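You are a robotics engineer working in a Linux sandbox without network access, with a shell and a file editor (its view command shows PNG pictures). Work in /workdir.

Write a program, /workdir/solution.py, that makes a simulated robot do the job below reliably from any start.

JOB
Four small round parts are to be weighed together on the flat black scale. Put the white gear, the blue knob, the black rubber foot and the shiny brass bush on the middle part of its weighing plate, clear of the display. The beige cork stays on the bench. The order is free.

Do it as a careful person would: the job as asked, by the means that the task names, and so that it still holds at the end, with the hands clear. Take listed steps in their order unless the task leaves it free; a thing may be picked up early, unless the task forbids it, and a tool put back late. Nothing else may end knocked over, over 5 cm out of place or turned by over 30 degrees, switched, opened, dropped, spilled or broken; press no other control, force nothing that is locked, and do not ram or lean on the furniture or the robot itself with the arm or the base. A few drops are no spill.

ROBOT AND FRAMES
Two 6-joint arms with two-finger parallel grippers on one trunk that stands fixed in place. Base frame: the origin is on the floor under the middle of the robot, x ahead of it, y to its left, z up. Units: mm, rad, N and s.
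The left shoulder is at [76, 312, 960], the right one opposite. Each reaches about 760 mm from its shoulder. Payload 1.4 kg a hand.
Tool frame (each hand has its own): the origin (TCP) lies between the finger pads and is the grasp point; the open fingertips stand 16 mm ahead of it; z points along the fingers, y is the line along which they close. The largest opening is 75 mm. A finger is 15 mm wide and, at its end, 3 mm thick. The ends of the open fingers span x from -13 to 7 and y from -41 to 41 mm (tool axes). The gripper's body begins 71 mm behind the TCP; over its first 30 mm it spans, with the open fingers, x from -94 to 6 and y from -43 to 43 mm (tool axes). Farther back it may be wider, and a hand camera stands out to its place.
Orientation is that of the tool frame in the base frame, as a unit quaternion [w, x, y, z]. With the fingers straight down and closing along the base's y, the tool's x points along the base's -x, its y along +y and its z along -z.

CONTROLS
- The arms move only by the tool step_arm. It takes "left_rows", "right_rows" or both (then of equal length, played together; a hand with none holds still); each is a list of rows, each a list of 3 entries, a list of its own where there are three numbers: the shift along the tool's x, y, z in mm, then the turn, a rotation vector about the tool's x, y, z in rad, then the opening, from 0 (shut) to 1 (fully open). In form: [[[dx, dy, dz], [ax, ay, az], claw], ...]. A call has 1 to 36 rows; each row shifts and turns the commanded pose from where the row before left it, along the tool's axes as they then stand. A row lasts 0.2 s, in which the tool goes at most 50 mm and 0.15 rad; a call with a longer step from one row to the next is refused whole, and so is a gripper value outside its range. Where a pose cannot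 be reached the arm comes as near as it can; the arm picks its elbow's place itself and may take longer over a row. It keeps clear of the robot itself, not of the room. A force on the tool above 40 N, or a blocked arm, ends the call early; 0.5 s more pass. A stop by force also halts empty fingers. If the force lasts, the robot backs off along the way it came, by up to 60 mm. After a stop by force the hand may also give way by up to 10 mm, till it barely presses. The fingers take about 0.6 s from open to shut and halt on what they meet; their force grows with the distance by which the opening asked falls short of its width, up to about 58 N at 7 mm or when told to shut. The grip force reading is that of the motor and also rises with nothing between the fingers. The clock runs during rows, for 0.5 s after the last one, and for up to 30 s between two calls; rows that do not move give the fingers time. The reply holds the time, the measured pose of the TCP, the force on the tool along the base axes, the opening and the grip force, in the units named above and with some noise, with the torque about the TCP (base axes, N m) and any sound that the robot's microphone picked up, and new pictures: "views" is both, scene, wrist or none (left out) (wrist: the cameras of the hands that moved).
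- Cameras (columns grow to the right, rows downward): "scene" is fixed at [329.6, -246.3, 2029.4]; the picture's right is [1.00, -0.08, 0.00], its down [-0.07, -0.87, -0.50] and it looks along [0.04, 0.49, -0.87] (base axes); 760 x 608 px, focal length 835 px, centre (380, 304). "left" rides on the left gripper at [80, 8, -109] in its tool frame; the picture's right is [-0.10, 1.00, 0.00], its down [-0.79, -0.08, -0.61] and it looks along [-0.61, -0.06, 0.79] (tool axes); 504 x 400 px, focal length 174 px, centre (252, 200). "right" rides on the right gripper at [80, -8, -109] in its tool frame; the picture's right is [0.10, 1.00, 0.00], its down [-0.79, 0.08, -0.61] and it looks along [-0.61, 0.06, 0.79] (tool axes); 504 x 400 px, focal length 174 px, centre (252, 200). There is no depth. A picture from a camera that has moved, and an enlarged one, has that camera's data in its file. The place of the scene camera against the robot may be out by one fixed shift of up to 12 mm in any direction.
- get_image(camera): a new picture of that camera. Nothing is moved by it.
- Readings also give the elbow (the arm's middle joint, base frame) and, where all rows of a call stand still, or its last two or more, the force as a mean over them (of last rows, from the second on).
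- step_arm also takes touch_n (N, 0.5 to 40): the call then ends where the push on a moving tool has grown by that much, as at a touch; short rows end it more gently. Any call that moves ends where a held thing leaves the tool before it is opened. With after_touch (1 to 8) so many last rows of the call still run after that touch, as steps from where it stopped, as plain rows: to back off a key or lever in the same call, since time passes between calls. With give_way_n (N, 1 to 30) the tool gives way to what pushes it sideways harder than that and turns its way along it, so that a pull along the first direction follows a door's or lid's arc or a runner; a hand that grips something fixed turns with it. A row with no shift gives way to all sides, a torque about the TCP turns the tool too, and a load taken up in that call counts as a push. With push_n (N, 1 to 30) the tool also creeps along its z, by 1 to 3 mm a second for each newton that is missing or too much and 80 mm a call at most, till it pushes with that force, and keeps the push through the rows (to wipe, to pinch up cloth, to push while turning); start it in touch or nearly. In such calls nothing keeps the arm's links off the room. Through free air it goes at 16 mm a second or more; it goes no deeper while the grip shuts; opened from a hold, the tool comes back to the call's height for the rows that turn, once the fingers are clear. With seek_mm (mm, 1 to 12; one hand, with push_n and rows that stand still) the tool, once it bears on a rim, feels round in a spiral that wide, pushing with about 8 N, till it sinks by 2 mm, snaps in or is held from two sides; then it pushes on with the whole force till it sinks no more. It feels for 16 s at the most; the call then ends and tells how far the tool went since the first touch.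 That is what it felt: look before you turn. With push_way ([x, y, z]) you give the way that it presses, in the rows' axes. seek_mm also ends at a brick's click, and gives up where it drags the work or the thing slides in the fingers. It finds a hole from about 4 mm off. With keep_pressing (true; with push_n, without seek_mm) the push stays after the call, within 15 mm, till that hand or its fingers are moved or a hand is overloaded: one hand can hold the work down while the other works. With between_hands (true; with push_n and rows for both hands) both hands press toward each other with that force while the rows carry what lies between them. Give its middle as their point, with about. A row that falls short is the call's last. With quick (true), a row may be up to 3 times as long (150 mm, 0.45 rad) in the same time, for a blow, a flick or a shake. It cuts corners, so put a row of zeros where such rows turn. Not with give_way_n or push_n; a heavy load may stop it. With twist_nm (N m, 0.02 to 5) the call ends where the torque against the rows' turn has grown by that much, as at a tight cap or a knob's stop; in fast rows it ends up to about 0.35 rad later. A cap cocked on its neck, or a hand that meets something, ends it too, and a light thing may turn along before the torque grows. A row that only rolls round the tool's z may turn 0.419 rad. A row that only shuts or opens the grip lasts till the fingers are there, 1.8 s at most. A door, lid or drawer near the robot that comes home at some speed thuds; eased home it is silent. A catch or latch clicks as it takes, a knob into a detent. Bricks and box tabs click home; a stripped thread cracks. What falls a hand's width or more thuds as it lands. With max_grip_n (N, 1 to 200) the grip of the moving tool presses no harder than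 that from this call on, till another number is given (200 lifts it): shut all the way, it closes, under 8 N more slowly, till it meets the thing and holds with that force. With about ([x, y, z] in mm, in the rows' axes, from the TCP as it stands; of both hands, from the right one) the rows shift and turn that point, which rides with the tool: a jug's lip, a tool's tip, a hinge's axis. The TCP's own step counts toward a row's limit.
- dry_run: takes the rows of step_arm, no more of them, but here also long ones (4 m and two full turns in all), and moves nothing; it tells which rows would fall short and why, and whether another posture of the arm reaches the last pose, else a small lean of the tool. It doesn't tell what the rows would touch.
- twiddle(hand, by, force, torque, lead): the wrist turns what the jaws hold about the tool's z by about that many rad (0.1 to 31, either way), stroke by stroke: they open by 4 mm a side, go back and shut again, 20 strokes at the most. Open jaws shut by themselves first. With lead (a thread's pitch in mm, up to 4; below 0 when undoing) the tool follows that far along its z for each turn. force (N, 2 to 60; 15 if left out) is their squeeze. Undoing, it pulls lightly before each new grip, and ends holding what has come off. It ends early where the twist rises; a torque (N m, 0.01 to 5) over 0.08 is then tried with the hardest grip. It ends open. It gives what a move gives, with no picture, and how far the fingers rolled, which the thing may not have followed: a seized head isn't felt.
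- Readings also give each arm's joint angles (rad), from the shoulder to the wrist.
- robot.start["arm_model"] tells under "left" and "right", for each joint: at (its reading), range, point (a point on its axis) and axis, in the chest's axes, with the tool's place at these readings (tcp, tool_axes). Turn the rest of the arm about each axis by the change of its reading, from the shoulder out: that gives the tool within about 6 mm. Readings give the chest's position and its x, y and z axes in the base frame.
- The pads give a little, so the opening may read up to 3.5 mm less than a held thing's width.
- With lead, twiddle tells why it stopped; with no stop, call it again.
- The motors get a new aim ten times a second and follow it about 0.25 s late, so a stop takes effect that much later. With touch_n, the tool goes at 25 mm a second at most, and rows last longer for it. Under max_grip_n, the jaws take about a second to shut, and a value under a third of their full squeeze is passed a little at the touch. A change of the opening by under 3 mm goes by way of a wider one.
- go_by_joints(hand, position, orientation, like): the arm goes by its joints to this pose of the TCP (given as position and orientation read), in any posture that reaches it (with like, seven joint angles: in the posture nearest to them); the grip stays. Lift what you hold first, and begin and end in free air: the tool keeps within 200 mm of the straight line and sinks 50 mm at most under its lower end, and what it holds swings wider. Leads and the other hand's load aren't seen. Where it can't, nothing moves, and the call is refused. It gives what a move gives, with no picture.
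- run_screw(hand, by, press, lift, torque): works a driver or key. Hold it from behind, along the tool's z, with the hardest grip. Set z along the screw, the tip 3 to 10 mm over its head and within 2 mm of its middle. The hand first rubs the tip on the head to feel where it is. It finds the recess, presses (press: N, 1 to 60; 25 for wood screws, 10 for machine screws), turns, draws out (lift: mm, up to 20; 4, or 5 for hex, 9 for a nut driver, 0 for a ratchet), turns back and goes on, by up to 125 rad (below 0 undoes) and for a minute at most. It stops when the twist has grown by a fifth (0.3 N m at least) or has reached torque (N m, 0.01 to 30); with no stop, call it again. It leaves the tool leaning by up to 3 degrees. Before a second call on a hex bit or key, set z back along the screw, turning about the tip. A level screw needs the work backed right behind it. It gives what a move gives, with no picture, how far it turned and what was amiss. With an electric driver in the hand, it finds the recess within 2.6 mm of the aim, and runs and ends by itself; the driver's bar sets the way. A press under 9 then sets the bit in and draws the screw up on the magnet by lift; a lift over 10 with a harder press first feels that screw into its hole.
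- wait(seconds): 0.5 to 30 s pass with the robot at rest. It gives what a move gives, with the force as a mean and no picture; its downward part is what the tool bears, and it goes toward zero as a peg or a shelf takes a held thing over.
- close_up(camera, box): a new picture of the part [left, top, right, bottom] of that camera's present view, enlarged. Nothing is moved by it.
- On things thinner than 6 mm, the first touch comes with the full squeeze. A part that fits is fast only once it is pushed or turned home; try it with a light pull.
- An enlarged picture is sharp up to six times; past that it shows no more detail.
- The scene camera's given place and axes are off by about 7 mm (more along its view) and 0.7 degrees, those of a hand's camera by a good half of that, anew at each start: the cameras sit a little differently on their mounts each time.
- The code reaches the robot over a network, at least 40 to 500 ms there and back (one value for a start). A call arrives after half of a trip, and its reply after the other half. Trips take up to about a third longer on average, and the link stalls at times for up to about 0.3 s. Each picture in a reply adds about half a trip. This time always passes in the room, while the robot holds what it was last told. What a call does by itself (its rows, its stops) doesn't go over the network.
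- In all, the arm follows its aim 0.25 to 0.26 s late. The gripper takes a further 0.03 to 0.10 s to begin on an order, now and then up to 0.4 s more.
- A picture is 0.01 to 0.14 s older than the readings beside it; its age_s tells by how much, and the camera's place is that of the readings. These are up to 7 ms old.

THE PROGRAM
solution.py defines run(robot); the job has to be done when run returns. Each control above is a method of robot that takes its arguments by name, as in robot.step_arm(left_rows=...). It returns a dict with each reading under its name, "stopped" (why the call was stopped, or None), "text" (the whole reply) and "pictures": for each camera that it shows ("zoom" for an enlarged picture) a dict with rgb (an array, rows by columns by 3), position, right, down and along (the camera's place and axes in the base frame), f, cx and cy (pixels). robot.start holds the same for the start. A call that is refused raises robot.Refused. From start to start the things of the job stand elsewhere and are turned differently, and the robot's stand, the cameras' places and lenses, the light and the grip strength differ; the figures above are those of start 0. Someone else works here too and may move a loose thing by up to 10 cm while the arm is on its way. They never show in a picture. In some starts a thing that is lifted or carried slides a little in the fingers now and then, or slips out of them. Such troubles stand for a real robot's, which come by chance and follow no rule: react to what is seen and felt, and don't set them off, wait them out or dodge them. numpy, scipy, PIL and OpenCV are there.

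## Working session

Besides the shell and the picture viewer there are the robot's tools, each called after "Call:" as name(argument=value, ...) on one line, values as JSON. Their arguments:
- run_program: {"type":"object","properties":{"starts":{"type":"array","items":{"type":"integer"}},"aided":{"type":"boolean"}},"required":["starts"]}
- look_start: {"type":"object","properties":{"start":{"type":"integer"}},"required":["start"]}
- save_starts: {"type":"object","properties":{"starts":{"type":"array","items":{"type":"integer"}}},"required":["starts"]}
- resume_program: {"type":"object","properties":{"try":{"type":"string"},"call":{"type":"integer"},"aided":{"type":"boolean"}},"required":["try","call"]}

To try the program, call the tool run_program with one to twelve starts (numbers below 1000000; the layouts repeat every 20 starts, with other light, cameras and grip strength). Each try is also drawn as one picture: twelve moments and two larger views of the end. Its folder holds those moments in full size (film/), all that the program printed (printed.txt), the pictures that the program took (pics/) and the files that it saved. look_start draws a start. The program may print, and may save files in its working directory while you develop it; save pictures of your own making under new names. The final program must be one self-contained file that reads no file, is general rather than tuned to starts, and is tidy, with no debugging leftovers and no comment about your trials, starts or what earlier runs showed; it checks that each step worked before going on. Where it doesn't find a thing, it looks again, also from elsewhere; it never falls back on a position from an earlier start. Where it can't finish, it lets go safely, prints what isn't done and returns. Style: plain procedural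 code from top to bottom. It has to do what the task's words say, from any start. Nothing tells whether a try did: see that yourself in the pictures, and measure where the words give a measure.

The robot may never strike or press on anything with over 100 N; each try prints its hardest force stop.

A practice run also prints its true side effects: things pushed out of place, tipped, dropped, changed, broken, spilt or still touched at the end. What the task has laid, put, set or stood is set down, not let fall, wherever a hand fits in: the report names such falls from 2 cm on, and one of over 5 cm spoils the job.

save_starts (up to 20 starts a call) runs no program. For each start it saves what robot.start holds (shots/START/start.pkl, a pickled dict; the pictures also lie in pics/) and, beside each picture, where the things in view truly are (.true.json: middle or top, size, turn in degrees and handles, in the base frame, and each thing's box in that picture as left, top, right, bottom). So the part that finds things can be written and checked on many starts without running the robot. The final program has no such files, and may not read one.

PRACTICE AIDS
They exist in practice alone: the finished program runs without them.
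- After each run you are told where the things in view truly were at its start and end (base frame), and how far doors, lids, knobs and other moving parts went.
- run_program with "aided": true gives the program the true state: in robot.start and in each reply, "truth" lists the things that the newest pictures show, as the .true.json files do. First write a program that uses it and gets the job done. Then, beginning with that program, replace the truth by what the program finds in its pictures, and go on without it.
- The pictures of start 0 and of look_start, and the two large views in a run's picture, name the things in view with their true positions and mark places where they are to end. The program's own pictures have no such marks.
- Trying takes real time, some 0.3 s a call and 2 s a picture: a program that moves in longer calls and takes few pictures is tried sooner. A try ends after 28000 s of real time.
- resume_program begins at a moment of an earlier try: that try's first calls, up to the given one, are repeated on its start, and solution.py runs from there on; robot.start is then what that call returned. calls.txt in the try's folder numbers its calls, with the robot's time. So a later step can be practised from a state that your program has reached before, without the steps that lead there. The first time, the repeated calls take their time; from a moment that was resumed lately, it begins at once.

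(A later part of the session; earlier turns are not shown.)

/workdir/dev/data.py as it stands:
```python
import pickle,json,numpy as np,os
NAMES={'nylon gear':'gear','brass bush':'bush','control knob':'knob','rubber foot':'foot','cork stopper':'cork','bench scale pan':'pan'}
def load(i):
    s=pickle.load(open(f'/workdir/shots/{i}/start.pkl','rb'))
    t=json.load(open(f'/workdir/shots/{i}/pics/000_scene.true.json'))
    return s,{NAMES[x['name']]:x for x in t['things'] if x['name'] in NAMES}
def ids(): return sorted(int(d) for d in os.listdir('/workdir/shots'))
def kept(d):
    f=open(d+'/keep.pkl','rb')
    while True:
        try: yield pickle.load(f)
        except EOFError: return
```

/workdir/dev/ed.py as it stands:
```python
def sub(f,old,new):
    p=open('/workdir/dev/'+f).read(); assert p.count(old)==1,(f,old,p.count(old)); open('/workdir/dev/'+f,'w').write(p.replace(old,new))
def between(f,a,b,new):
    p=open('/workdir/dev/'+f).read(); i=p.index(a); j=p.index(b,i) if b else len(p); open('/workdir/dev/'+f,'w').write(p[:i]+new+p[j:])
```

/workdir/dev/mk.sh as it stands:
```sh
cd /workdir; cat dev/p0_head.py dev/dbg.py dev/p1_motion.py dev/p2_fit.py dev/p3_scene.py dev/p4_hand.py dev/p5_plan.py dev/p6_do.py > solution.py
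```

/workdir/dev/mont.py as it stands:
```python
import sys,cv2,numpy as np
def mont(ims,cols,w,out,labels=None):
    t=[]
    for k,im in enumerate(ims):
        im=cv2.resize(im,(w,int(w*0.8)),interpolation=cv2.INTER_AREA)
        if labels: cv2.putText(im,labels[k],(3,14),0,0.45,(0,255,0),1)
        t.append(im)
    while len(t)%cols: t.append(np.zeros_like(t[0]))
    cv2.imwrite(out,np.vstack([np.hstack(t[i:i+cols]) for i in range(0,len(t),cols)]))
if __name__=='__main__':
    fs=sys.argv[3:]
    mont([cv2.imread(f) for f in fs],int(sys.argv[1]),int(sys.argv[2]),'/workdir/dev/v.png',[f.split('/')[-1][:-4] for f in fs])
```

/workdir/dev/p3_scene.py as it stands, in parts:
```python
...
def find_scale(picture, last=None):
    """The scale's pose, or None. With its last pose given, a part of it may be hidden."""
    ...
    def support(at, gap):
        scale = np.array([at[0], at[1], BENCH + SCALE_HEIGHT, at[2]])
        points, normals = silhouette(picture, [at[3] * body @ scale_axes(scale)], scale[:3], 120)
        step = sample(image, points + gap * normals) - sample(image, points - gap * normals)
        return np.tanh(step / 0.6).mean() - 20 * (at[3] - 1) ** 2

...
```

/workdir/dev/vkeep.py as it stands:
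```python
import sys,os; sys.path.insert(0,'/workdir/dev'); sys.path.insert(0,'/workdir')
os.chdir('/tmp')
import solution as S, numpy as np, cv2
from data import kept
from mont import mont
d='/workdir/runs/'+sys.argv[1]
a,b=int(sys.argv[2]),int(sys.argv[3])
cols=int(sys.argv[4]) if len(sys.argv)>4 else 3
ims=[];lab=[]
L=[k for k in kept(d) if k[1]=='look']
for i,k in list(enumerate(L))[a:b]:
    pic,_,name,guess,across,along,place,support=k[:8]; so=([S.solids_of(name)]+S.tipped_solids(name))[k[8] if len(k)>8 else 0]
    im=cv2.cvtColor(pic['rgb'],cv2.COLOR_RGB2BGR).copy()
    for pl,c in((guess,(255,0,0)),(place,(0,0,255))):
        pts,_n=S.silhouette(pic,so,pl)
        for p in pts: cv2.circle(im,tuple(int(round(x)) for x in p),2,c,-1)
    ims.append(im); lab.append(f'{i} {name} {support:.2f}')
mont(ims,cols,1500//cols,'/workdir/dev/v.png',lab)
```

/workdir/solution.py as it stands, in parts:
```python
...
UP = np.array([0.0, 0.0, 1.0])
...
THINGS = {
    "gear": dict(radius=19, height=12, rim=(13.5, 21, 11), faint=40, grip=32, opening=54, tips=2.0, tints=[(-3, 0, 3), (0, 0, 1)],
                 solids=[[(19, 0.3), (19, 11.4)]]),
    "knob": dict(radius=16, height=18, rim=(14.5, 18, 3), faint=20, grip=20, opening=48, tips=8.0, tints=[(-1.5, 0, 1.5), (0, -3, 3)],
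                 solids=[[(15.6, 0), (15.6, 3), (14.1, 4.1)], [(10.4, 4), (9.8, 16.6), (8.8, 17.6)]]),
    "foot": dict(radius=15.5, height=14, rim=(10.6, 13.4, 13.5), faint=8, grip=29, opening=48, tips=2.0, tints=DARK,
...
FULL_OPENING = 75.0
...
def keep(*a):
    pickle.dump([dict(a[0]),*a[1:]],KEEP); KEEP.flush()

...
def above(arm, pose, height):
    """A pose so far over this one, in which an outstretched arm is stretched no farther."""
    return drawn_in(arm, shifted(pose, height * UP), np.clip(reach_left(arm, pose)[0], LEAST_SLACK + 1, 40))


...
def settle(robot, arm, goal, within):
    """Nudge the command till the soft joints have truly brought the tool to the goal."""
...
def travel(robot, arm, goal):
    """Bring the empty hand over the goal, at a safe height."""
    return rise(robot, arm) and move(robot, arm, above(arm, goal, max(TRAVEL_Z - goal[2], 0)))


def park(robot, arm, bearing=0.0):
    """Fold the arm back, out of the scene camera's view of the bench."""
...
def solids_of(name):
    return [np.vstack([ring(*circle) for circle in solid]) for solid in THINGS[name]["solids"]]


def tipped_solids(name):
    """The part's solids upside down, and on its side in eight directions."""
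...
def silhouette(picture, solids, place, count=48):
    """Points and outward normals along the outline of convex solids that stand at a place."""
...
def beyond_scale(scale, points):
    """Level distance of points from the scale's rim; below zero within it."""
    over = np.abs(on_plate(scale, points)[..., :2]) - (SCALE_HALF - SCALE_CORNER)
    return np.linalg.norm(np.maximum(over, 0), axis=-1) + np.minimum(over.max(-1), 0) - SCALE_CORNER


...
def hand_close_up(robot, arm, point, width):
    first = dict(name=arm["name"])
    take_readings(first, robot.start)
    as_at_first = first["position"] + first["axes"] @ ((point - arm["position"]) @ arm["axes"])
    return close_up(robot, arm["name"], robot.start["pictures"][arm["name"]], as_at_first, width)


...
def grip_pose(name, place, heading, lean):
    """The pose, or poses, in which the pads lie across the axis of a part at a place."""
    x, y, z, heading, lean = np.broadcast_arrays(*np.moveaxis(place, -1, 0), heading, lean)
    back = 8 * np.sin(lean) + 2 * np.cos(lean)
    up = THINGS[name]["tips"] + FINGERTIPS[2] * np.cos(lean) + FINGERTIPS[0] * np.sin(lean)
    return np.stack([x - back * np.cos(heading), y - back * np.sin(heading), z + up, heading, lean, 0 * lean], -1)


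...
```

```bash
cd /workdir && grep -H "scale now" runs/023_*/log.txt | sed 's/runs.023_//' ; grep -H "placed" runs/023_*/log.txt | sed 's/runs.023_//'; ls runs/023_start113 runs/023_start113/pics | head -80
```

```text
start112/log.txt:scale now [ 0.1  0.2  0.  -0. ]
start112/log.txt:scale now [ 0.9  2.3  0.  -0. ]
start112/log.txt:scale now [0.  1.2 0.  0. ]
start112/log.txt:scale now [-0.2  0.4  0.   0. ]
start113/log.txt:scale now [-0.8  1.2  0.  -0. ]
start113/log.txt:scale now [-0.8 15.4  0.  -0.2]
start113/log.txt:scale now [  0.9 -14.5   0.    0.2]
start113/log.txt:scale now [-0.2 -0.7  0.   0. ]
start113/log.txt:scale now [ 0.1  0.3  0.  -0. ]
start113/log.txt:scale now [-0.5  0.7  0.  -0. ]
start114/log.txt:scale now [ 0.2 -0.2  0.   0. ]
start114/log.txt:scale now [ 0.7 -0.   0.  -0. ]
start114/log.txt:scale now [ 0.5 -0.1  0.   0. ]
start114/log.txt:scale now [ 0.  0.  0. -0.]
start115/log.txt:scale now [-0.8 -0.3  0.  -0. ]
start115/log.txt:scale now [-0.5 -0.1  0.   0. ]
start115/log.txt:scale now [ 0.5  0.8  0.  -0. ]
start115/log.txt:scale now [-0.4  0.3  0.   0. ]
start116/log.txt:scale now [-0.1  0.3  0.   0. ]
start116/log.txt:scale now [-0.1  0.3  0.  -0. ]
start116/log.txt:scale now [ 0.1  0.7  0.  -0. ]
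start116/log.txt:scale now [0.  0.2 0.  0. ]
start117/log.txt:scale now [-0.1  0.3  0.  -0. ]
start117/log.txt:scale now [-0.2  0.3  0.   0. ]
start117/log.txt:scale now [-0.   0.1  0.  -0. ]
start117/log.txt:scale now [-0.3  0.3  0.   0. ]
start118/log.txt:scale now [0.  0.3 0.  0. ]
start118/log.txt:scale now [ 0.1  0.3  0.  -0. ]
start118/log.txt:scale now [ 0.1  0.4  0.  -0. ]
start118/log.txt:scale now [ 0.1  0.3  0.  -0. ]
start119/log.txt:scale now [0.  0.2 0.  0. ]
start119/log.txt:scale now [ 0.9  0.3  0.  -0. ]
start119/log.txt:scale now [ 1. -0.  0.  0.]
start119/log.txt:scale now [0.1 0.1 0.  0. ]
start112/log.txt:placed bush error [ 2.9 -7.7 -0.4] margin 21.000000000000007
start112/log.txt:placed gear error [-4.1 -1.   0.4] margin 15.249999999999993
start112/log.txt:placed foot error [ 3.1  1.  -1.4] margin 22.74999999999995
start112/log.txt:placed knob error [ 2.9 -0.5 -1.9] margin 27.75000000000001
start113/log.txt:placed foot error [2.8 0.1 1.6] margin 19.500000000000064
start113/log.txt:placed gear error [ 0.6 -0.2 -2.6] margin 21.500000000000007
start113/log.txt:placed bush error [ 2.  -1.6 -3.6] margin 29.75
start113/log.txt:placed knob error [-2.9  2.3  4.1] margin 31.49999999999999
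start114/log.txt:placed foot error [-4.6  3.1 -0. ] margin 18.25
start114/log.txt:placed gear error [4.2 8.7 1.4] margin 14.250000000000028
start114/log.txt:placed bush error [ 2.3  0.2 -1.5] margin 17.249999999999986
start114/log.txt:placed knob error [-1.   2.2  0.3] margin 14.0
start115/log.txt:placed bush error [-4.1  4.4 -0.5] margin 24.75
start115/log.txt:placed knob error [1.3 3.1 1.9] margin 21.49999999999998
start115/log.txt:placed foot error [-1.3 -0.4 -1. ] margin 22.0
start115/log.txt:placed gear error [ 1.8 -0.4  3.1] margin 22.74999999999997
start116/log.txt:placed bush error [ 4.5  1.6 -1.3] margin 27.74999999999998
start116/log.txt:placed foot error [ 0.2 -3.7 -0.4] margin 22.749999999999993
start116/log.txt:placed gear error [0.2 1.1 3.5] margin 22.250000000000007
start116/log.txt:placed knob error [-1.1  2.7 -2.2] margin 27.750000000000004
start117/log.txt:placed gear error [ 2.2 -4.   5.8] margin 33.500000000000014
start117/log.txt:placed foot error [ 1.2 -1.2 -1.8] margin 15.750000000000007
start117/log.txt:placed bush error [-3.1  4.6 -1.7] margin 13.499999999999993
start117/log.txt:placed knob error [ 6.4 -1.8 -2.2] margin 15.999999999999943
start118/log.txt:placed foot error [ 7.8 -7.9  5.1] margin 14.5
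start118/log.txt:placed gear error [-0.3 -0.6  4.1] margin 25.25000000000003
start118/log.txt:placed bush error [ 5.6 -0.1 -6.1] margin 26.749999999999957
start118/log.txt:placed knob error [-7.4  0.3  1.7] margin 25.250000000000007
start119/log.txt:placed gear error [ 0.8 -9.8  3.2] margin 16.0
start119/log.txt:placed foot error [ 5.4  5.8 -3.5] margin 22.000000000000007
start119/log.txt:placed bush error [-1.5 -0.1 -1.5] margin 29.749999999999996
start119/log.txt:placed knob error [-3.  -2.  -2.5] margin 24.000000000000007
runs/023_start113:
calls.txt
film
film.png
keep.pkl
log.txt
pics
printed.txt
solution.py
trace.txt

runs/023_start113/pics:
000_left.json
000_left.png
000_right.json
000_right.png
000_scene.json
000_scene.png
007_scene.json
007_scene.png
008_scene.json
008_scene.png
009_zoom.json
009_zoom.png
012_zoom.json
012_zoom.png
014_zoom.json
014_zoom.png
021_zoom.json
021_zoom.png
024_zoom.json
024_zoom.png
033_scene.json
033_scene.png
052_scene.json
052_scene.png
053_zoom.json
053_zoom.png
056_zoom.json
056_zoom.png
062_zoom.json
062_zoom.png
066_zoom.json
066_zoom.png
074_scene.json
074_scene.png
077_scene.json
077_scene.png
080_scene.json
080_scene.png
103_scene.json
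103_scene.png
104_zoom.json
104_zoom.png
106_zoom.json
106_zoom.png
112_zoom.json
112_zoom.png
116_zoom.json
116_zoom.png
122_scene.json
122_scene.png
143_scene.json
143_scene.png
144_zoom.json
144_zoom.png
148_zoom.json
148_zoom.png
152_zoom.json
152_zoom.png
155_zoom.json
155_zoom.png
177_scene.json
177_scene.png
178_zoom.json
178_zoom.png
180_zoom.json
180_zoom.png
185_zoom.json
185_zoom.png
```

```bash
cd /workdir && python3 dev/mont.py 2 760 runs/023_start113/pics/074_scene.png runs/023_start113/pics/177_scene.png
```

```text
(no output)
```

View /workdir/dev/v.png

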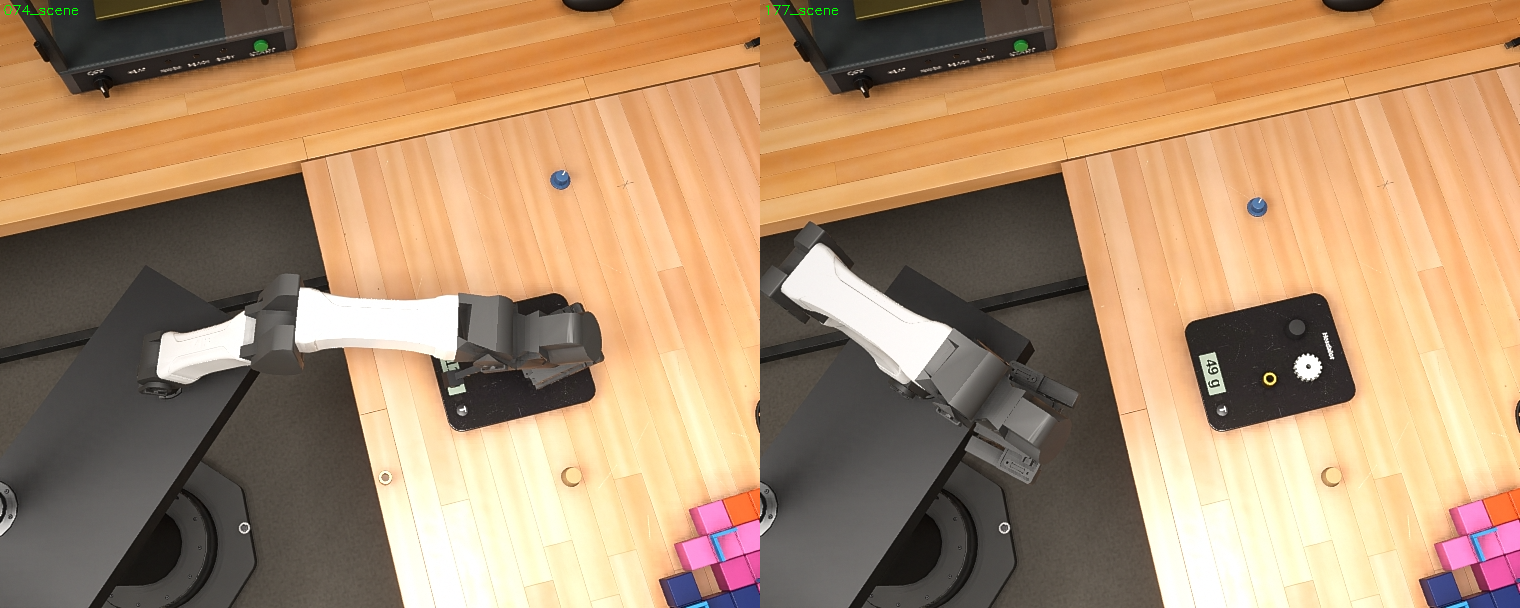

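```bash
cd /workdir && python3 - <<'E'
import sys; sys.path.insert(0,'dev')
from ed import *
between('p3_scene.py','    at = np.array([*max(found)[1:], 1.0])','    if support(at, 4.0) <','''    def refined(x, y, turn):
        at = np.array([x, y, turn, 1.0])
        for gap in (4.0, 1.5):
            simplex = at + np.vstack([np.zeros(4), np.diag([3, 3, 0.03, 0.015])])
            at = optimize.minimize(lambda pose: -support(pose, gap), at, method="Nelder-Mead",
                                   options=dict(initial_simplex=simplex, maxfev=120)).x
        return at

    guesses = [max(found)[1:]] + ([] if last is None else [last[[0, 1, 3]]])
    at = max((refined(*guess) for guess in guesses), key=lambda pose: support(pose, 1.5))
''')
E
sh dev/mk.sh; cat > dev/t6.py <<'E'
import sys,os,glob,json; sys.path.insert(0,'/workdir/dev'); sys.path.insert(0,'/workdir'); os.chdir('/tmp')
import solution as S, numpy as np, cv2
from data import kept
def pic(f):
    j=json.load(open(f[:-4]+'.json')); return j
print(pic('/workdir/runs/023_start113/pics/074_scene.png'))
for d in sorted(glob.glob('/workdir/runs/023_*')+glob.glob('/workdir/runs/018_*')):
    p0=next(kept(d))[0]; sc=S.find_scale(p0); out=[]
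    for f in sorted(glob.glob(d+'/pics/*_scene.png')):
        p=dict(p0,rgb=cv2.imread(f)[...,::-1].copy()); n=S.find_scale(p,sc)
        out.append('None' if n is None else '%.1f'%np.linalg.norm((n-sc)*[1,1,0,60]))
    print(d[-3:],*out)
E
python3 dev/t6.py
```

```text
{'position': [508.9, 230.0, 2113.5], 'right': [0.8545, 0.5194, 0.0], 'down': [0.494, -0.8128, -0.3087], 'along': [-0.1603, 0.2638, -0.9512], 'f': 835.2, 'cx': 380.0, 'cy': 304.0, 'age_s': 0.082}
100 0.1 0.0 1.3 0.0 2.0 0.1 0.4 0.0 0.1 0.1 0.0
101 0.0 0.0 0.3 0.1 1.0 0.1 0.3 0.0 0.4 0.0
102 0.0 0.1 0.3 0.3 0.5 0.3 1.0 0.3 0.3 0.7 0.3
103 0.1 0.0 0.6 0.0 0.1 0.1 0.3 0.1 0.5 0.1
104 0.0 0.1 0.1 0.2 0.0 0.4 0.1 0.4 0.0 0.3 0.1
105 0.1 0.1 0.2 0.1 0.3 0.1 0.3 0.1 0.1 0.7 0.1
106 0.1 0.1 0.7 0.0 0.6 0.1 0.2 0.1 0.4 0.1
107 0.1 0.0 0.1 0.0 0.1 0.7 0.2 0.5 0.1 0.1 0.9 0.1
108 0.0 0.0 0.2 0.0 0.2 0.1 0.2 0.0 0.2 0.1
109 0.3 0.1 5.8 0.4 6.1 0.5 5.4 1.9 1.8 0.2 0.2
110 0.1 0.1 0.1 0.4 0.1 0.9 0.1 0.4 0.1 1.1 0.1
111 0.1 0.1 0.3 0.1 1.3 0.1 0.1 0.7 0.4 0.4 0.5 0.4 0.3
112 0.0 0.0 0.0 0.3 0.0 2.4 0.0 1.2 0.1 0.1 0.4 0.0
113 0.1 0.0 0.1 1.6 0.0 0.4 1.0 0.6 0.0 0.4 0.1 0.1 1.1 0.1
114 0.0 0.0 0.0 0.2 0.1 0.8 0.1 0.6 0.0 0.1 0.2 0.0
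115 0.0 0.1 0.1 0.1 1.2 0.0 0.7 0.1 1.1 0.1 0.5 0.1
116 0.1 0.0 0.0 0.4 0.0 0.3 0.0 0.4 0.0 0.0 0.2 0.0
117 0.0 0.1 0.0 0.3 0.0 0.6 0.0 0.4 0.0 0.0 0.4 0.0
118 0.0 0.0 0.1 0.0 0.3 0.0 2.4 0.0 0.5 0.0 0.4 0.0
119 0.0 0.0 0.0 0.4 0.0 0.9 0.1 0.8 0.0 0.0 0.1 0.1
```

```bash
cd /workdir && cat > dev/vplate.py <<'E'
import sys,os,glob; sys.path.insert(0,'/workdir/dev'); sys.path.insert(0,'/workdir')
os.chdir('/tmp')
import solution as S, numpy as np, cv2
from data import kept
from mont import mont
ims=[];lab=[]
for d in sorted(glob.glob('/workdir/runs/022_*')):
    cnt={}; sc=None;i=-1
    for k in kept(d):
        if k[1]=='plate': sc=k[2]
        if k[1]!='look': continue
        i+=1
        pic,_,name,guess,across,along,place,support,rest=k
        if S.beyond_scale(sc,guess)>10: continue
        cnt[name]=cnt.get(name,0)+1
        if cnt[name]>2: continue
        so=([S.solids_of(name)]+S.tipped_solids(name))[rest]
        im=(255*(cv2.cvtColor(pic['rgb'],cv2.COLOR_RGB2BGR)/255)**0.6).astype(np.uint8)
        for pl,c in((place,(0,0,255)),):
            for p in S.silhouette(pic,so,pl)[0][::3]: cv2.circle(im,tuple(int(round(x)) for x in p),2,c,-1)
        ims.append(im); lab.append(f'{d[-7:]} {i} {name} {support:.2f} r{rest}')
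print(len(ims))
mont(ims[:20],5,310,'/workdir/dev/v.png',lab[:20])
E
python3 dev/vplate.py
```

```text
16
```

View /workdir/dev/v.png

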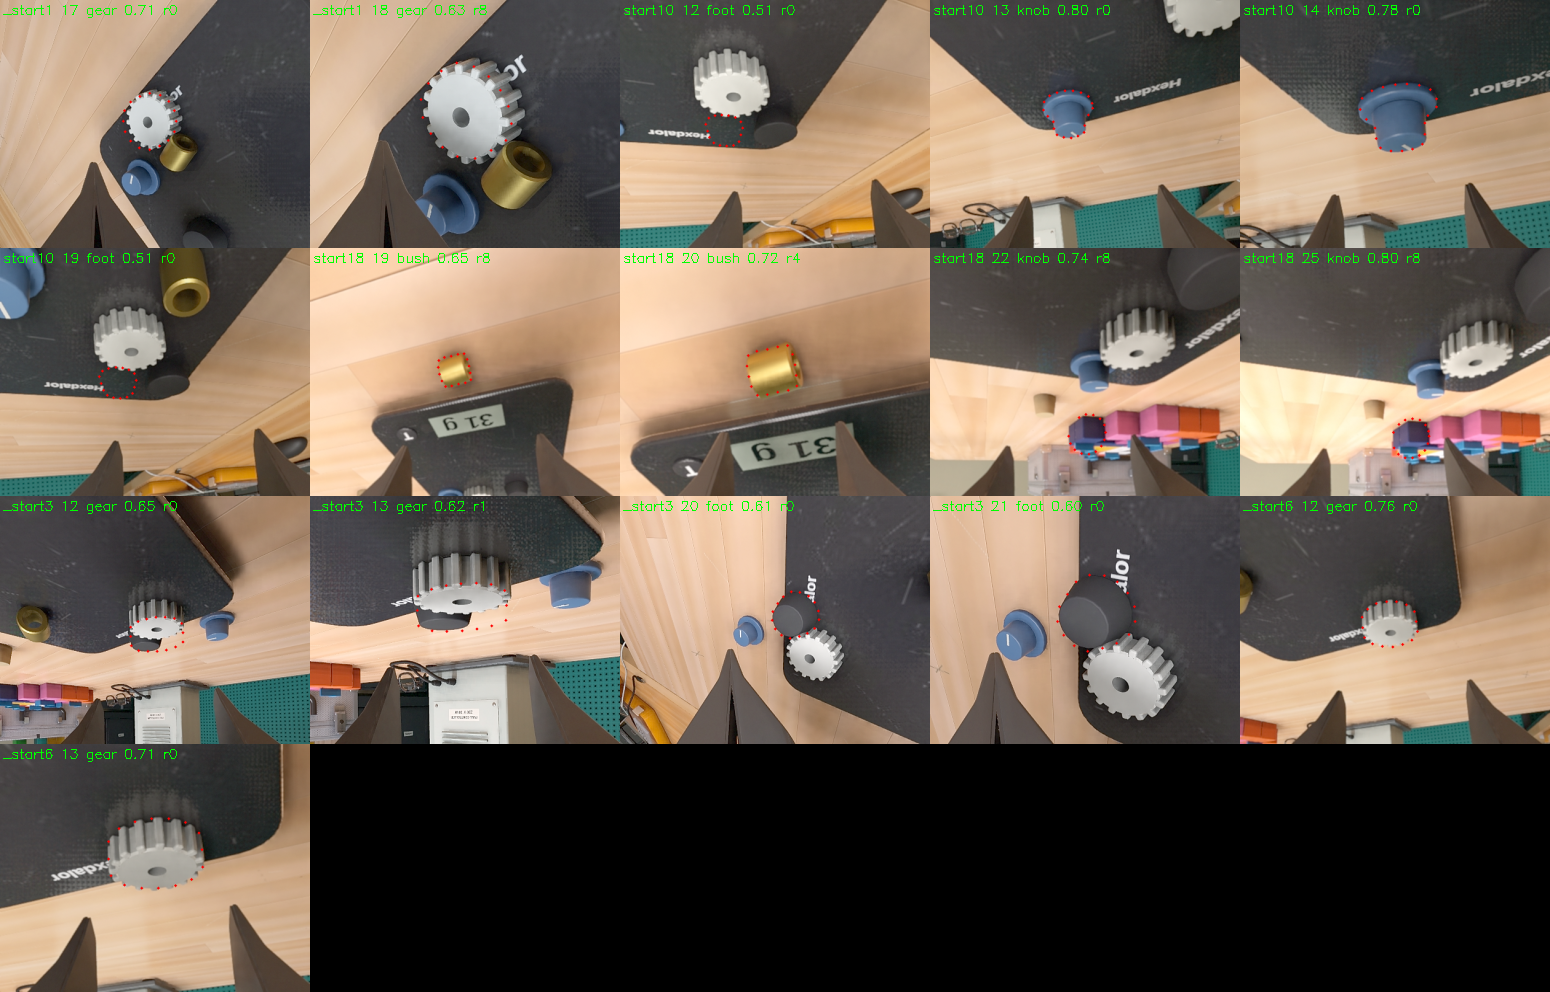

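```bash
cd /workdir && cat > dev/x_platelook.py <<'E'

_put = put_on_scale
PUT = []
def put_on_scale(robot, arm, name, taken, spot, scale, things):
    place = _put(robot, arm, name, taken, spot, scale, things)
    if place is not None: PUT.append((arm, name, place, arm['pose'].copy()))
    return place
_run = run
def run(robot):
    _run(robot)
    for arm, name, place, pose in PUT:
        arm['opening'] = FULL_OPENING
        g = grip_pose(name, place, pose[3], pose[4])
        travel(robot, arm, g)
        for h in (None, THINGS[name]['height'] + 10, 5):
            if h:
                arm['opening'] = THINGS[name]['opening']
                settle(robot, arm, above(arm, g, h), [2.5, 2.5, 4.0])
            mount = arm['axes'] @ arm['mount']
            keep(hand_close_up(robot, arm, place - mount + 8 * UP, 100 if h else 130), 'plook', name, place - mount, h)
        park(robot, arm)
E
sh dev/mk.sh; cat dev/x_platelook.py >> solution.py
```

```text
(no output)
```

Call:
run_program(starts=[20,23,28,34,46,51], aided=true)

```text
start 20: the program ran to its end; ended at 455 s after 220 calls; force stops 0; side effects: none; picture: runs/024_start20/film.png
truly, at the start (base frame, mm): nylon gear middle [510.0, 442.0, 926.0], turned 119.0 degrees; bench scale pan top [578.0, 277.0, 938.0], turned -90.0 degrees; brass bush middle [343.0, 137.0, 929.0], turned 43.0 degrees; control knob middle [667.0, 499.0, 929.0], turned -158.0 degrees; rubber foot middle [372.0, 228.0, 927.0], turned 135.0 degrees; printer door middle [186.0, 743.0, 1170.0], turned to 0.0 degrees (shut 0.0, open 115.0); printer start button middle [310.0, 746.0, 967.0], slid to -0.0 (shut 0.0, open 3.0); build plate middle [180.0, 951.0, 1018.0], slid to -0.0 (shut 0.0, open 200.0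); filament printer middle [219.0, 940.0, 1171.0], turned 0.0 degrees; bench scale tare button middle [474.0, 222.0, 939.0], slid to -0.0 (shut 0.0, open 2.0)
truly, at the end (base frame, mm): nylon gear middle [558.0, 252.0, 944.0], turned 86.0 degrees; bench scale pan top [578.0, 277.0, 938.0], turned -90.0 degrees; brass bush middle [616.0, 249.0, 947.0], turned 84.0 degrees; control knob middle [548.0, 305.0, 947.0], turned 172.0 degrees; rubber foot middle [612.0, 304.0, 945.0], turned 149.0 degrees; bench scale tare button middle [474.0, 222.0, 939.0], slid to -0.0 (shut 0.0, open 2.0); bench scale middle [560.0, 277.0, 929.0], turned -90.0 degrees; cork stopper middle [600.0, 97.0, 931.0], turned -90.0 degrees
truly, parts that move: printer door turns from 0 (shut) to 115 (open) degrees: 0 at the start, 0 to 0 on the way, 0 at the end; printer start button slides from 0 (shut) to 3 (open) mm: -0 at the start, -0 to -0 on the way, -0 at the end; build plate slides from 0 (shut) to 200 (open) mm: -0 at the start, -0 to -0 on the way, -0 at the end; bench scale tare button slides from 0 (shut) to 2 (open) mm: -0 at the start, -0 to -0 on the way, -0 at the end; printer heater dial turns from 0 (shut) to 90 (open) degrees: 0 at the start, 0 to 0 on the way, 0 at the end
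The gear is 25 mm within the middle of the plate.
The knob is 22 mm within the middle of the plate.
The foot is 22 mm within the middle of the plate.
The bush is 24 mm within the middle of the plate.

start 23: the program ran to its end; ended at 523 s after 246 calls; force stops 2, the hardest at 40 N; side effects: none; picture: runs/024_start23/film.png
truly, at the start (base frame, mm): nylon gear middle [577.0, 406.0, 926.0], turned 113.0 degrees; bench scale pan top [578.0, 175.0, 938.0], turned -90.0 degrees; brass bush middle [422.0, 175.0, 929.0], turned -39.0 degrees; control knob middle [660.0, 336.0, 929.0], turned -96.0 degrees; rubber foot middle [415.0, 282.0, 927.0], turned 98.0 degrees; bench scale tare button middle [474.0, 120.0, 939.0], slid to -0.0 (shut 0.0, open 2.0); bench scale middle [560.0, 175.0, 929.0], turned -90.0 degrees; printer start button middle [310.0, 646.0, 967.0], slid to -0.0 (shut 0.0, open 3.0); printer door middle [186.0, 643.0, 1170.0], turned to 0.0 degrees (shut 0.0, open 115.0); printer heater dial middle [50.0, 641.0, 956.0], turned to 0.0 degrees (shut 0.0, open 90.0); cork stopper middle [600.0, -5.0, 931.0], turned -90.0 degrees
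truly, at the end (base frame, mm): nylon gear middle [557.0, 201.0, 944.0], turned 72.0 degrees; bench scale pan top [578.0, 175.0, 938.0], turned -90.0 degrees; brass bush middle [619.0, 210.0, 947.0], turned -45.0 degrees; control knob middle [608.0, 152.0, 947.0], turned -115.0 degrees; rubber foot middle [549.0, 143.0, 945.0], turned 82.0 degrees; bench scale tare button middle [474.0, 120.0, 939.0], slid to -0.0 (shut 0.0, open 2.0); bench scale middle [560.0, 175.0, 929.0], turned -90.0 degrees; printer start button middle [310.0, 646.0, 967.0], slid to -0.0 (shut 0.0, open 3.0); printer door middle [186.0, 643.0, 1170.0], turned to 0.0 degrees (shut 0.0, open 115.0); printer heater dial middle [50.0, 641.0, 956.0], turned to 0.0 degrees (shut 0.0, open 90.0)
truly, parts that move: bench scale tare button slides from 0 (shut) to 2 (open) mm: -0 at the start, -0 to -0 on the way, -0 at the end; printer start button slides from 0 (shut) to 3 (open) mm: -0 at the start, -0 to -0 on the way, -0 at the end; printer door turns from 0 (shut) to 115 (open) degrees: 0 at the start, 0 to 0 on the way, 0 at the end; printer heater dial turns from 0 (shut) to 90 (open) degrees: 0 at the start, 0 to 0 on the way, 0 at the end
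The left arm stopped early: stopped in row 4 (left hand): the force on the tool passed its limit at 40 N (the readings are from after the stop); the commanded pose is now the measured one
The left arm stopped early: stopped in row 1 (left hand): the force on the tool passed its limit at 40 N (the readings are from after the stop); the commanded pose is now the measured one
The grip missed the bush.
The gear is 27 mm within the middle of the plate.
The knob is 24 mm within the middle of the plate.
The foot is 21 mm within the middle of the plate.
The bush is 20 mm within the middle of the plate.

start 28: the program ran to its end; ended at 389 s after 189 calls; force stops 0; side effects: none; picture: runs/024_start28/film.png
truly, at the start (base frame, mm): nylon gear middle [526.0, 256.0, 926.0], turned -103.0 degrees; bench scale pan top [578.0, -50.0, 938.0], turned -90.0 degrees; brass bush middle [513.0, -162.0, 929.0], turned -81.0 degrees; control knob middle [636.0, 269.0, 929.0], turned 178.0 degrees; rubber foot middle [519.0, 126.0, 927.0], turned -26.0 degrees; bench scale tare button middle [474.0, -105.0, 939.0], slid to -0.0 (shut 0.0, open 2.0); cork stopper middle [600.0, -230.0, 931.0], turned -90.0 degrees; bench scale middle [560.0, -50.0, 929.0], turned -90.0 degrees
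truly, at the end (base frame, mm): nylon gear middle [606.0, -21.0, 944.0], turned -125.0 degrees; bench scale pan top [578.0, -50.0, 938.0], turned -90.0 degrees; brass bush middle [612.0, -86.0, 947.0], turned -151.0 degrees; control knob middle [552.0, -76.0, 947.0], turned 158.0 degrees; rubber foot middle [551.0, -21.0, 945.0], turned -39.0 degrees; bench scale tare button middle [474.0, -105.0, 939.0], slid to -0.0 (shut 0.0, open 2.0); cork stopper middle [600.0, -230.0, 931.0], turned -90.0 degrees; bench scale middle [560.0, -50.0, 929.0], turned -90.0 degrees
truly, parts that move: bench scale tare button slides from 0 (shut) to 2 (open) mm: -0 at the start, -0 to -0 on the way, -0 at the end; front case latch turns from 0 (shut) to 80 (open) degrees: 0 at the start, 0 to 0 on the way, 0 at the end
The gear is 22 mm within the middle of the plate.
The knob is 27 mm within the middle of the plate.
The foot is 24 mm within the middle of the plate.
The bush is 25 mm within the middle of the plate.

start 34: the program ran to its end; ended at 606 s after 272 calls; force stops 0; side effects: none; picture: runs/024_start34/film.png
truly, at the start (base frame, mm): nylon gear middle [558.0, 303.0, 926.0], turned 36.0 degrees; bench scale pan top [678.0, -10.0, 938.0], turned -90.0 degrees; brass bush middle [518.0, -100.0, 929.0], turned 148.0 degrees; control knob middle [820.0, 299.0, 929.0], turned 3.0 degrees; rubber foot middle [446.0, -19.0, 927.0], turned 123.0 degrees; bench scale tare button middle [574.0, -65.0, 939.0], slid to -0.0 (shut 0.0, open 2.0); cork stopper middle [700.0, -190.0, 931.0], turned -90.0 degrees
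truly, at the end (base frame, mm): nylon gear middle [683.0, 17.0, 944.0], turned 20.0 degrees; bench scale pan top [678.0, -10.0, 938.0], turned -90.0 degrees; brass bush middle [632.0, -56.0, 947.0], turned 146.0 degrees; control knob middle [637.0, 30.0, 947.0], turned -20.0 degrees; rubber foot middle [669.0, -43.0, 945.0], turned 123.0 degrees; bench scale tare button middle [574.0, -65.0, 939.0], slid to -0.0 (shut 0.0, open 2.0)
truly, parts that move: bench scale tare button slides from 0 (shut) to 2 (open) mm: -0 at the start, -0 to -0 on the way, -0 at the end
The gear is 23 mm within the middle of the plate.
The knob is 13 mm within the middle of the plate.
The foot is 22 mm within the middle of the plate.
The bush is 15 mm within the middle of the plate.

start 46: the program ran to its end; ended at 370 s after 184 calls; force stops 0; side effects: none; picture: runs/024_start46/film.png
truly, at the start (base frame, mm): nylon gear middle [526.0, 377.0, 926.0], turned -169.0 degrees; bench scale pan top [530.0, 130.0, 938.0], turned -90.0 degrees; brass bush middle [348.0, 139.0, 929.0], turned -6.0 degrees; control knob middle [590.0, 333.0, 929.0], turned -129.0 degrees; rubber foot middle [396.0, 284.0, 927.0], turned 95.0 degrees; printer heater dial middle [50.0, 641.0, 956.0], turned to 0.0 degrees (shut 0.0, open 90.0); printer door middle [186.0, 643.0, 1170.0], turned to 0.0 degrees (shut 0.0, open 115.0); printer start button middle [310.0, 646.0, 967.0], slid to -0.0 (shut 0.0, open 3.0); build plate middle [180.0, 851.0, 1018.0], slid to -0.0 (shut 0.0, open 200.0); filament printer middle [219.0, 840.0, 1171.0], turned 0.0 degrees; filament spool middle [407.0, 870.0, 1184.0], turned 0.0 degrees
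truly, at the end (base frame, mm): nylon gear middle [505.0, 158.0, 944.0], turned 134.0 degrees; bench scale pan top [530.0, 130.0, 938.0], turned -90.0 degrees; brass bush middle [570.0, 162.0, 947.0], turned -7.0 degrees; control knob middle [560.0, 108.0, 947.0], turned -153.0 degrees; rubber foot middle [496.0, 103.0, 945.0], turned 74.0 degrees; bench scale tare button middle [426.0, 75.0, 939.0], slid to -0.0 (shut 0.0, open 2.0); bench scale middle [512.0, 130.0, 929.0], turned -90.0 degrees; printer start button middle [310.0, 646.0, 967.0], slid to -0.0 (shut 0.0, open 3.0); printer door middle [186.0, 643.0, 1170.0], turned to 0.0 degrees (shut 0.0, open 115.0); printer heater dial middle [50.0, 641.0, 956.0], turned to 0.0 degrees (shut 0.0, open 90.0); cork stopper middle [552.0, -50.0, 931.0], turned -90.0 degrees
truly, parts that move: printer heater dial turns from 0 (shut) to 90 (open) degrees: 0 at the start, 0 to 0 on the way, 0 at the end; printer door turns from 0 (shut) to 115 (open) degrees: 0 at the start, 0 to 0 on the way, 0 at the end; printer start button slides from 0 (shut) to 3 (open) mm: -0 at the start, -0 to -0 on the way, -0 at the end; build plate slides from 0 (shut) to 200 (open) mm: -0 at the start, -0 to -0 on the way, -0 at the end; bench scale tare button slides from 0 (shut) to 2 (open) mm: -0 at the start, -0 to -0 on the way, -0 at the end
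The gear is 25 mm within the middle of the plate.
The knob is 24 mm within the middle of the plate.
The foot is 20 mm within the middle of the plate.
The bush is 23 mm within the middle of the plate.

start 51: the program ran to its end; ended at 420 s after 214 calls; force stops 0; side effects: none; picture: runs/024_start51/film.png
truly, at the start (base frame, mm): nylon gear middle [424.0, 186.0, 926.0], turned -132.0 degrees; bench scale pan top [578.0, -23.0, 938.0], turned -90.0 degrees; brass bush middle [449.0, -165.0, 929.0], turned 73.0 degrees; control knob middle [677.0, 144.0, 929.0], turned -12.0 degrees; rubber foot middle [369.0, 106.0, 927.0], turned -132.0 degrees; printer start button middle [310.0, 646.0, 967.0], slid to -0.0 (shut 0.0, open 3.0); printer door middle [186.0, 643.0, 1170.0], turned to 0.0 degrees (shut 0.0, open 115.0); bench scale middle [560.0, -23.0, 929.0], turned -90.0 degrees; bench scale tare button middle [474.0, -78.0, 939.0], slid to -0.0 (shut 0.0, open 2.0)
truly, at the end (base frame, mm): nylon gear middle [608.0, 8.0, 944.0], turned -158.0 degrees; bench scale pan top [578.0, -23.0, 938.0], turned -90.0 degrees; brass bush middle [615.0, -51.0, 947.0], turned 76.0 degrees; control knob middle [550.0, 7.0, 947.0], turned -31.0 degrees; rubber foot middle [554.0, -46.0, 945.0], turned -161.0 degrees; bench scale tare button middle [474.0, -78.0, 939.0], slid to -0.0 (shut 0.0, open 2.0); printer start button middle [310.0, 646.0, 967.0], slid to -0.0 (shut 0.0, open 3.0); printer door middle [186.0, 643.0, 1170.0], turned to 0.0 degrees (shut 0.0, open 115.0); cork stopper middle [600.0, -203.0, 931.0], turned -90.0 degrees; bench scale middle [560.0, -23.0, 929.0], turned -90.0 degrees
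truly, parts that move: printer start button slides from 0 (shut) to 3 (open) mm: -0 at the start, -0 to -0 on the way, -0 at the end; printer door turns from 0 (shut) to 115 (open) degrees: 0 at the start, 0 to 0 on the way, 0 at the end; bench scale tare button slides from 0 (shut) to 2 (open) mm: -0 at the start, -0 to -0 on the way, -0 at the end
The gear is 20 mm within the middle of the plate.
The knob is 24 mm within the middle of the plate.
The foot is 30 mm within the middle of the plate.
The bush is 24 mm within the middle of the plate.
```

```bash
cd /workdir && sed -n 1,22p runs/024_start23/log.txt | cut -c1-330; grep -n "stopped" runs/024_start23/trace.txt | cut -c1-20; n=$(grep -n "stopped" runs/024_start23/trace.txt | head -1 | cut -d: -f1); sed -n "$((n-16)),$((n+8))p" runs/024_start23/trace.txt | cut -c1-150; python3 dev/vkeep.py 024_start23 0 6
```

```text
survey scene [550.3 184.1 938.    0. ] [(0.92, 'knob', array([650., 344., 920.])), (0.96, 'foot', array([405.5, 290.5, 920. ])), (0.75, 'gear', array([568., 415., 920.])), (0.78, 'cork', array([589.,   3., 920.])), (0.85, 'bush', array([412., 183., 920.])), (0.8, 'cork', array([589.,   4., 920.]))]
[('gear', 'left', 0.2, array([-9., 27.,  0.])), ('knob', 'left', 0.26, array([ 45., -27.,   0.])), ('foot', 'left', 0.31, array([51., 33.,  0.])), ('bush', 'left', 0.21, array([-15., -33.,   0.]))]
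look knob 0.97 0 [665.6 336.8 932.2] [15.6 -7.2  2.2]
take knob 0.37 [ 4.3 45.   0. ]
look knob 0.95 0 [663.3 336.5 931.8] [-2.3 -0.3 -0.4]
look knob 0.94 0 [662.3 336.3 930.9] [-1.  -0.2 -0.9]
at grip [ 0.   0.  -0.3]
width 19.8
put knob 0.14 [ 38.2 -25.2  21.4] [-14.9  45.    0. ]
scale now [-0.4  0.8  0.  -0. ]
touch [ 3.8 -0.7 -0.5]

survey scene [550.3 184.  938.    0. ] [(0.96, 'foot', array([405.5, 290.5, 920. ])), (0.75, 'gear', array([567., 415., 920.])), (0.78, 'cork', array([589.,   3., 920.])), (0.85, 'bush', array([412., 184., 920.])), (0.79, 'cork', array([589.,   4., 920.])), (0.9, 'knob', array([597.8, 160.3, 938. ]))]
placed knob error [ 1.3 -3.9 -0.5] margin 24.49999999999995
[('gear', 'left', 0.22, array([-9., 27.,  0.])), ('foot', 'left', 0.34, array([-15., -33.,   0.])), ('bush', 'left', 0.43, array([51., 33.,  0.]))]
look bush 0.9 0 [425.5 170.8 929.7] [ 1.2 -5.5 -1.1]
take bush 0.43 [-3.2 45.   0. ]
look bush 0.88 0 [423.4 171.1 929.3] [-2.1  0.3 -0.4]
rests 0.88 0.85 0.74 0.82 0.91 0.70 0.73 0.82 0.91 0.70
look bush 0.91 8 [435.9 169.1 922.3] [12.5 -2.  -7. ]

75:stopped in row 4 
180:stopped in row 1
left_width: 39.9
left_grasp_force: 0.6
left_joint angles: [0.426, -0.01, 0.0, 2.131, 0.276, 1.826, 0.229]
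left_elbow: [78.7, 295.5, 1221.8]
right_position: [244.1, -300.7, 1029.8]
right_orientation: [0.13, -0.003, 0.992, 0.001]
right_force: [-0.6, 0.6, -0.3]
right_ft_torque: [0.04, -0.02, -0.02]
right_width: 75.1
right_grasp_force: 0.0
right_joint angles: [-0.005, -0.38, 0.0, 1.918, 1.346, 1.566, -0.009]
right_elbow: [-17.3, -302.2, 1205.1]
left joints allow a turn about the tool's z of: [2.269, -1.745]
chest position: [-0.0, 0.1, 959.9]
chest axes: [[1.0, -0.0001, 0.0], [0.0001, 1.0, 0.0], [0.0, 0.0, 1.0]]
stops so far: 1, the hardest at 40 N
stopped in row 4 (left hand): the force on the tool passed its limit at 40 N (the readings are from after the stop); the commanded pose is now the mea
138.5 left 10 cmd [ 425.9  169.5 1015. ] [-3.4 44.7  2.2] miss [  1.5  -0.1 -10.1] w 39.9 F [0.5, -0.3, -2.5] slack 165 
142.4 left 15 cmd [ 245.   299.9 1030. ] [ 0. 15.  0.] miss [ 4.  -0.6 -4.5] w 75.2 F [1.7, -0.5, 2.1] slack 171 
149.7 left 12 cmd [ 412.8  277.4 1015. ] [-1.6 35.   0. ] miss [-3.   0.9 -5. ] w 75.2 F [-3.5, 0.1, -1.5] slack 155 
152.4 left 5 cmd [ 414.2  281.9 1015. ] [-1.6 35.   0. ] miss [-1.4 -0.4 -4.8] w 75.2 F [-1.9, -0.9, -1.1] slack 154 
155.5 left 8 cmd [415.2 282.2 986.3] [-1.6 34.9  0. ] miss [ 1.9 -0.1  1.2] w 48.1 F [-0.6, 0.1, 0.4] slack 175 
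157.6 left 6 cmd [413.2 282.1 973.6] [-1.6 34.4  0. ] miss [2.7 0.1 0.1] w 48.1 F [-0.8, 0.0, 2.1] slack 183 
159.4 left 5 cmd [412.  281.9 970.5] [-1.6 34.2  0. ] miss [ 2.4  0.3 -0.6] w 48.1 F [0.2, 0.6, 1.7] slack 186 
162.1 left 6 cmd [410.7 282.4 956.2] [-1.6 34.2  0. ] miss [2.3 0.  0.8] w 48.1 F [-0.3, -0.9, 2.1] slack 197 
```

View /workdir/dev/v.png

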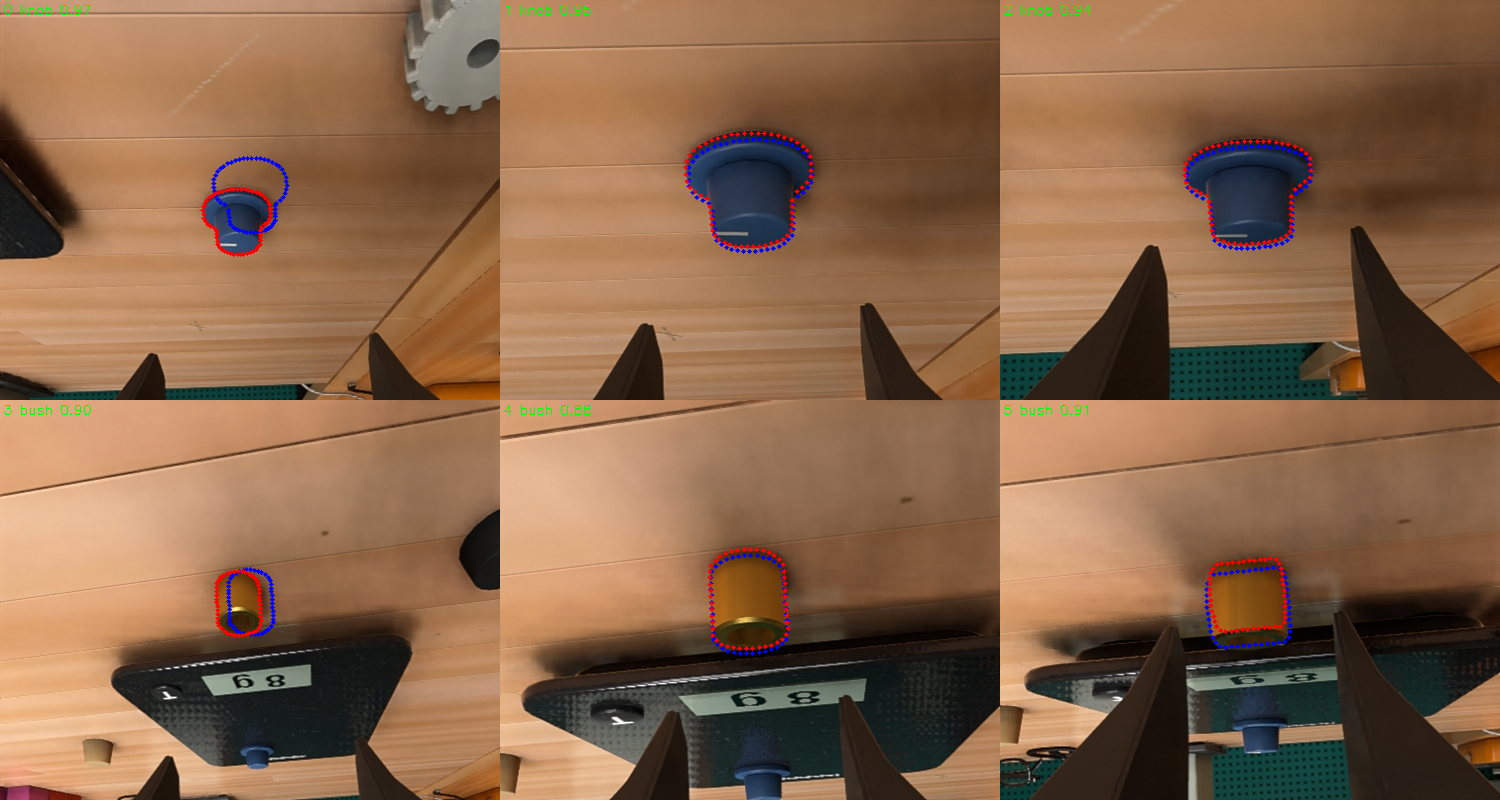

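```bash
cd /workdir && grep -n "bush\|rests\|width" runs/024_start23/log.txt | grep -v "survey\|^.*\[(" | cut -c1-150; cat > dev/t7.py <<'E'
import sys,os,glob; sys.path.insert(0,'/workdir/dev'); sys.path.insert(0,'/workdir'); os.chdir('/tmp')
import numpy as np
from data import kept
np.set_printoptions(precision=2,suppress=True,linewidth=200)
R={}
for d in sorted(glob.glob('/workdir/runs/023_*')+glob.glob('/workdir/runs/024_*')):
    j=0
    for k in kept(d):
        if k[1]!='look': continue
        pic,_,name,guess,across,along,place,support,rest=k
        j=0 if across>20 else j+1
        if rest: print(d[-8:],name,j,rest,round(float(support),2),place-guess)
        else: R.setdefault((name,j),[]).append([*(place-guess),support])
for k in sorted(R):
    a=np.array(R[k]); print(k,len(a),'mean',a.mean(0),'min',a.min(0),'max',a.max(0))
E
python3 dev/t7.py
```

```text
9:width 19.8
17:look bush 0.9 0 [425.5 170.8 929.7] [ 1.2 -5.5 -1.1]
18:take bush 0.43 [-3.2 45.   0. ]
19:look bush 0.88 0 [423.4 171.1 929.3] [-2.1  0.3 -0.4]
20:rests 0.88 0.85 0.74 0.82 0.91 0.70 0.73 0.82 0.91 0.70
21:look bush 0.91 8 [435.9 169.1 922.3] [12.5 -2.  -7. ]
30:width 28.5
43:width 31.6
51:look bush 0.92 0 [426.  170.3 928.9] [ 3.7 -6.9 -0.8]
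52:take bush 0.54 [-3.4 40.   0. ]
53:look bush 0.9 0 [424.6 171.  928.3] [-1.4  0.7 -0.5]
54:rests 0.86 0.83 0.75 0.75 0.88 0.66 0.75 0.74 0.88 0.66
55:look bush 0.88 8 [436.7 170.1 919.4] [12.1 -1.  -8.9]
57:width 30.2
61:look bush 0.91 0 [426.8 171.3 928. ] [-9.9  0.3  8.6]
62:take bush 0.54 [-3.2 40.   0. ]
63:look bush 0.89 0 [423.8 170.6 928.8] [-2.9 -0.7  0.9]
64:look bush 0.85 0 [423.1 170.3 927.8] [-0.8 -0.3 -1.1]
66:width 17.2
67:put bush 0.39 [47.4 37.  18.2] [-8.3 40.   0. ]
72:placed bush error [-0.3  1.6 -0.9] margin 20.24999999999995
_start23 bush 2 8 0.91 [12.46 -2.04 -7.03]
_start23 bush 2 8 0.88 [12.06 -0.97 -8.94]
_start34 bush 1 9 0.85 [ 22.83  13.21 -16.02]
('bush', 0) 17 mean [ 0.08 -4.76 -2.07  0.96] min [-25.53 -18.87 -14.43   0.87] max [13.55  7.18  8.56  0.99]
('bush', 1) 16 mean [-0.68 -0.11 -0.72  0.93] min [-3.47 -3.89 -3.2   0.86] max [2.   1.76 0.88 0.99]
('bush', 2) 14 mean [-0.21  0.28 -0.4   0.94] min [-3.68 -2.11 -2.19  0.85] max [3.6  2.34 1.3  0.99]
('foot', 0) 14 mean [ 1.1  -1.51 -1.34  0.98] min [-13.76 -20.72 -12.05   0.96] max [16.59 13.49  7.51  0.99]
('foot', 1) 14 mean [-0.73  0.21 -0.57  0.97] min [-4.95 -2.16 -1.5   0.95] max [5.4  3.04 0.69 0.99]
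('foot', 2) 14 mean [-0.18 -0.06 -0.16  0.96] min [-1.82 -2.79 -0.86  0.89] max [2.15 2.96 0.44 0.99]
('gear', 0) 15 mean [ 1.49 -2.39 -0.83  0.89] min [-31.32 -23.92 -14.25   0.83] max [19.28 27.89  6.51  0.94]
('gear', 1) 14 mean [-1.42 -0.05 -1.31  0.9 ] min [-5.65 -4.24 -3.12  0.85] max [4.7  2.48 1.26 0.93]
('gear', 2) 14 mean [-0.59  0.46  0.11  0.9 ] min [-2.72 -2.06 -0.37  0.86] max [1.24 3.25 0.84 0.94]
('knob', 0) 27 mean [0.99 2.8  1.44 0.96] min [-19.44  -7.16  -6.62   0.92] max [18.27 24.81 15.51  0.99]
('knob', 1) 24 mean [-1.08  0.39 -0.42  0.95] min [-6.32 -3.02 -2.23  0.9 ] max [2.81 5.39 2.53 0.99]
('knob', 2) 24 mean [-0.32  0.04 -0.49  0.93] min [-2.35 -3.98 -3.02  0.86] max [2.13 3.19 0.47 0.98]
```

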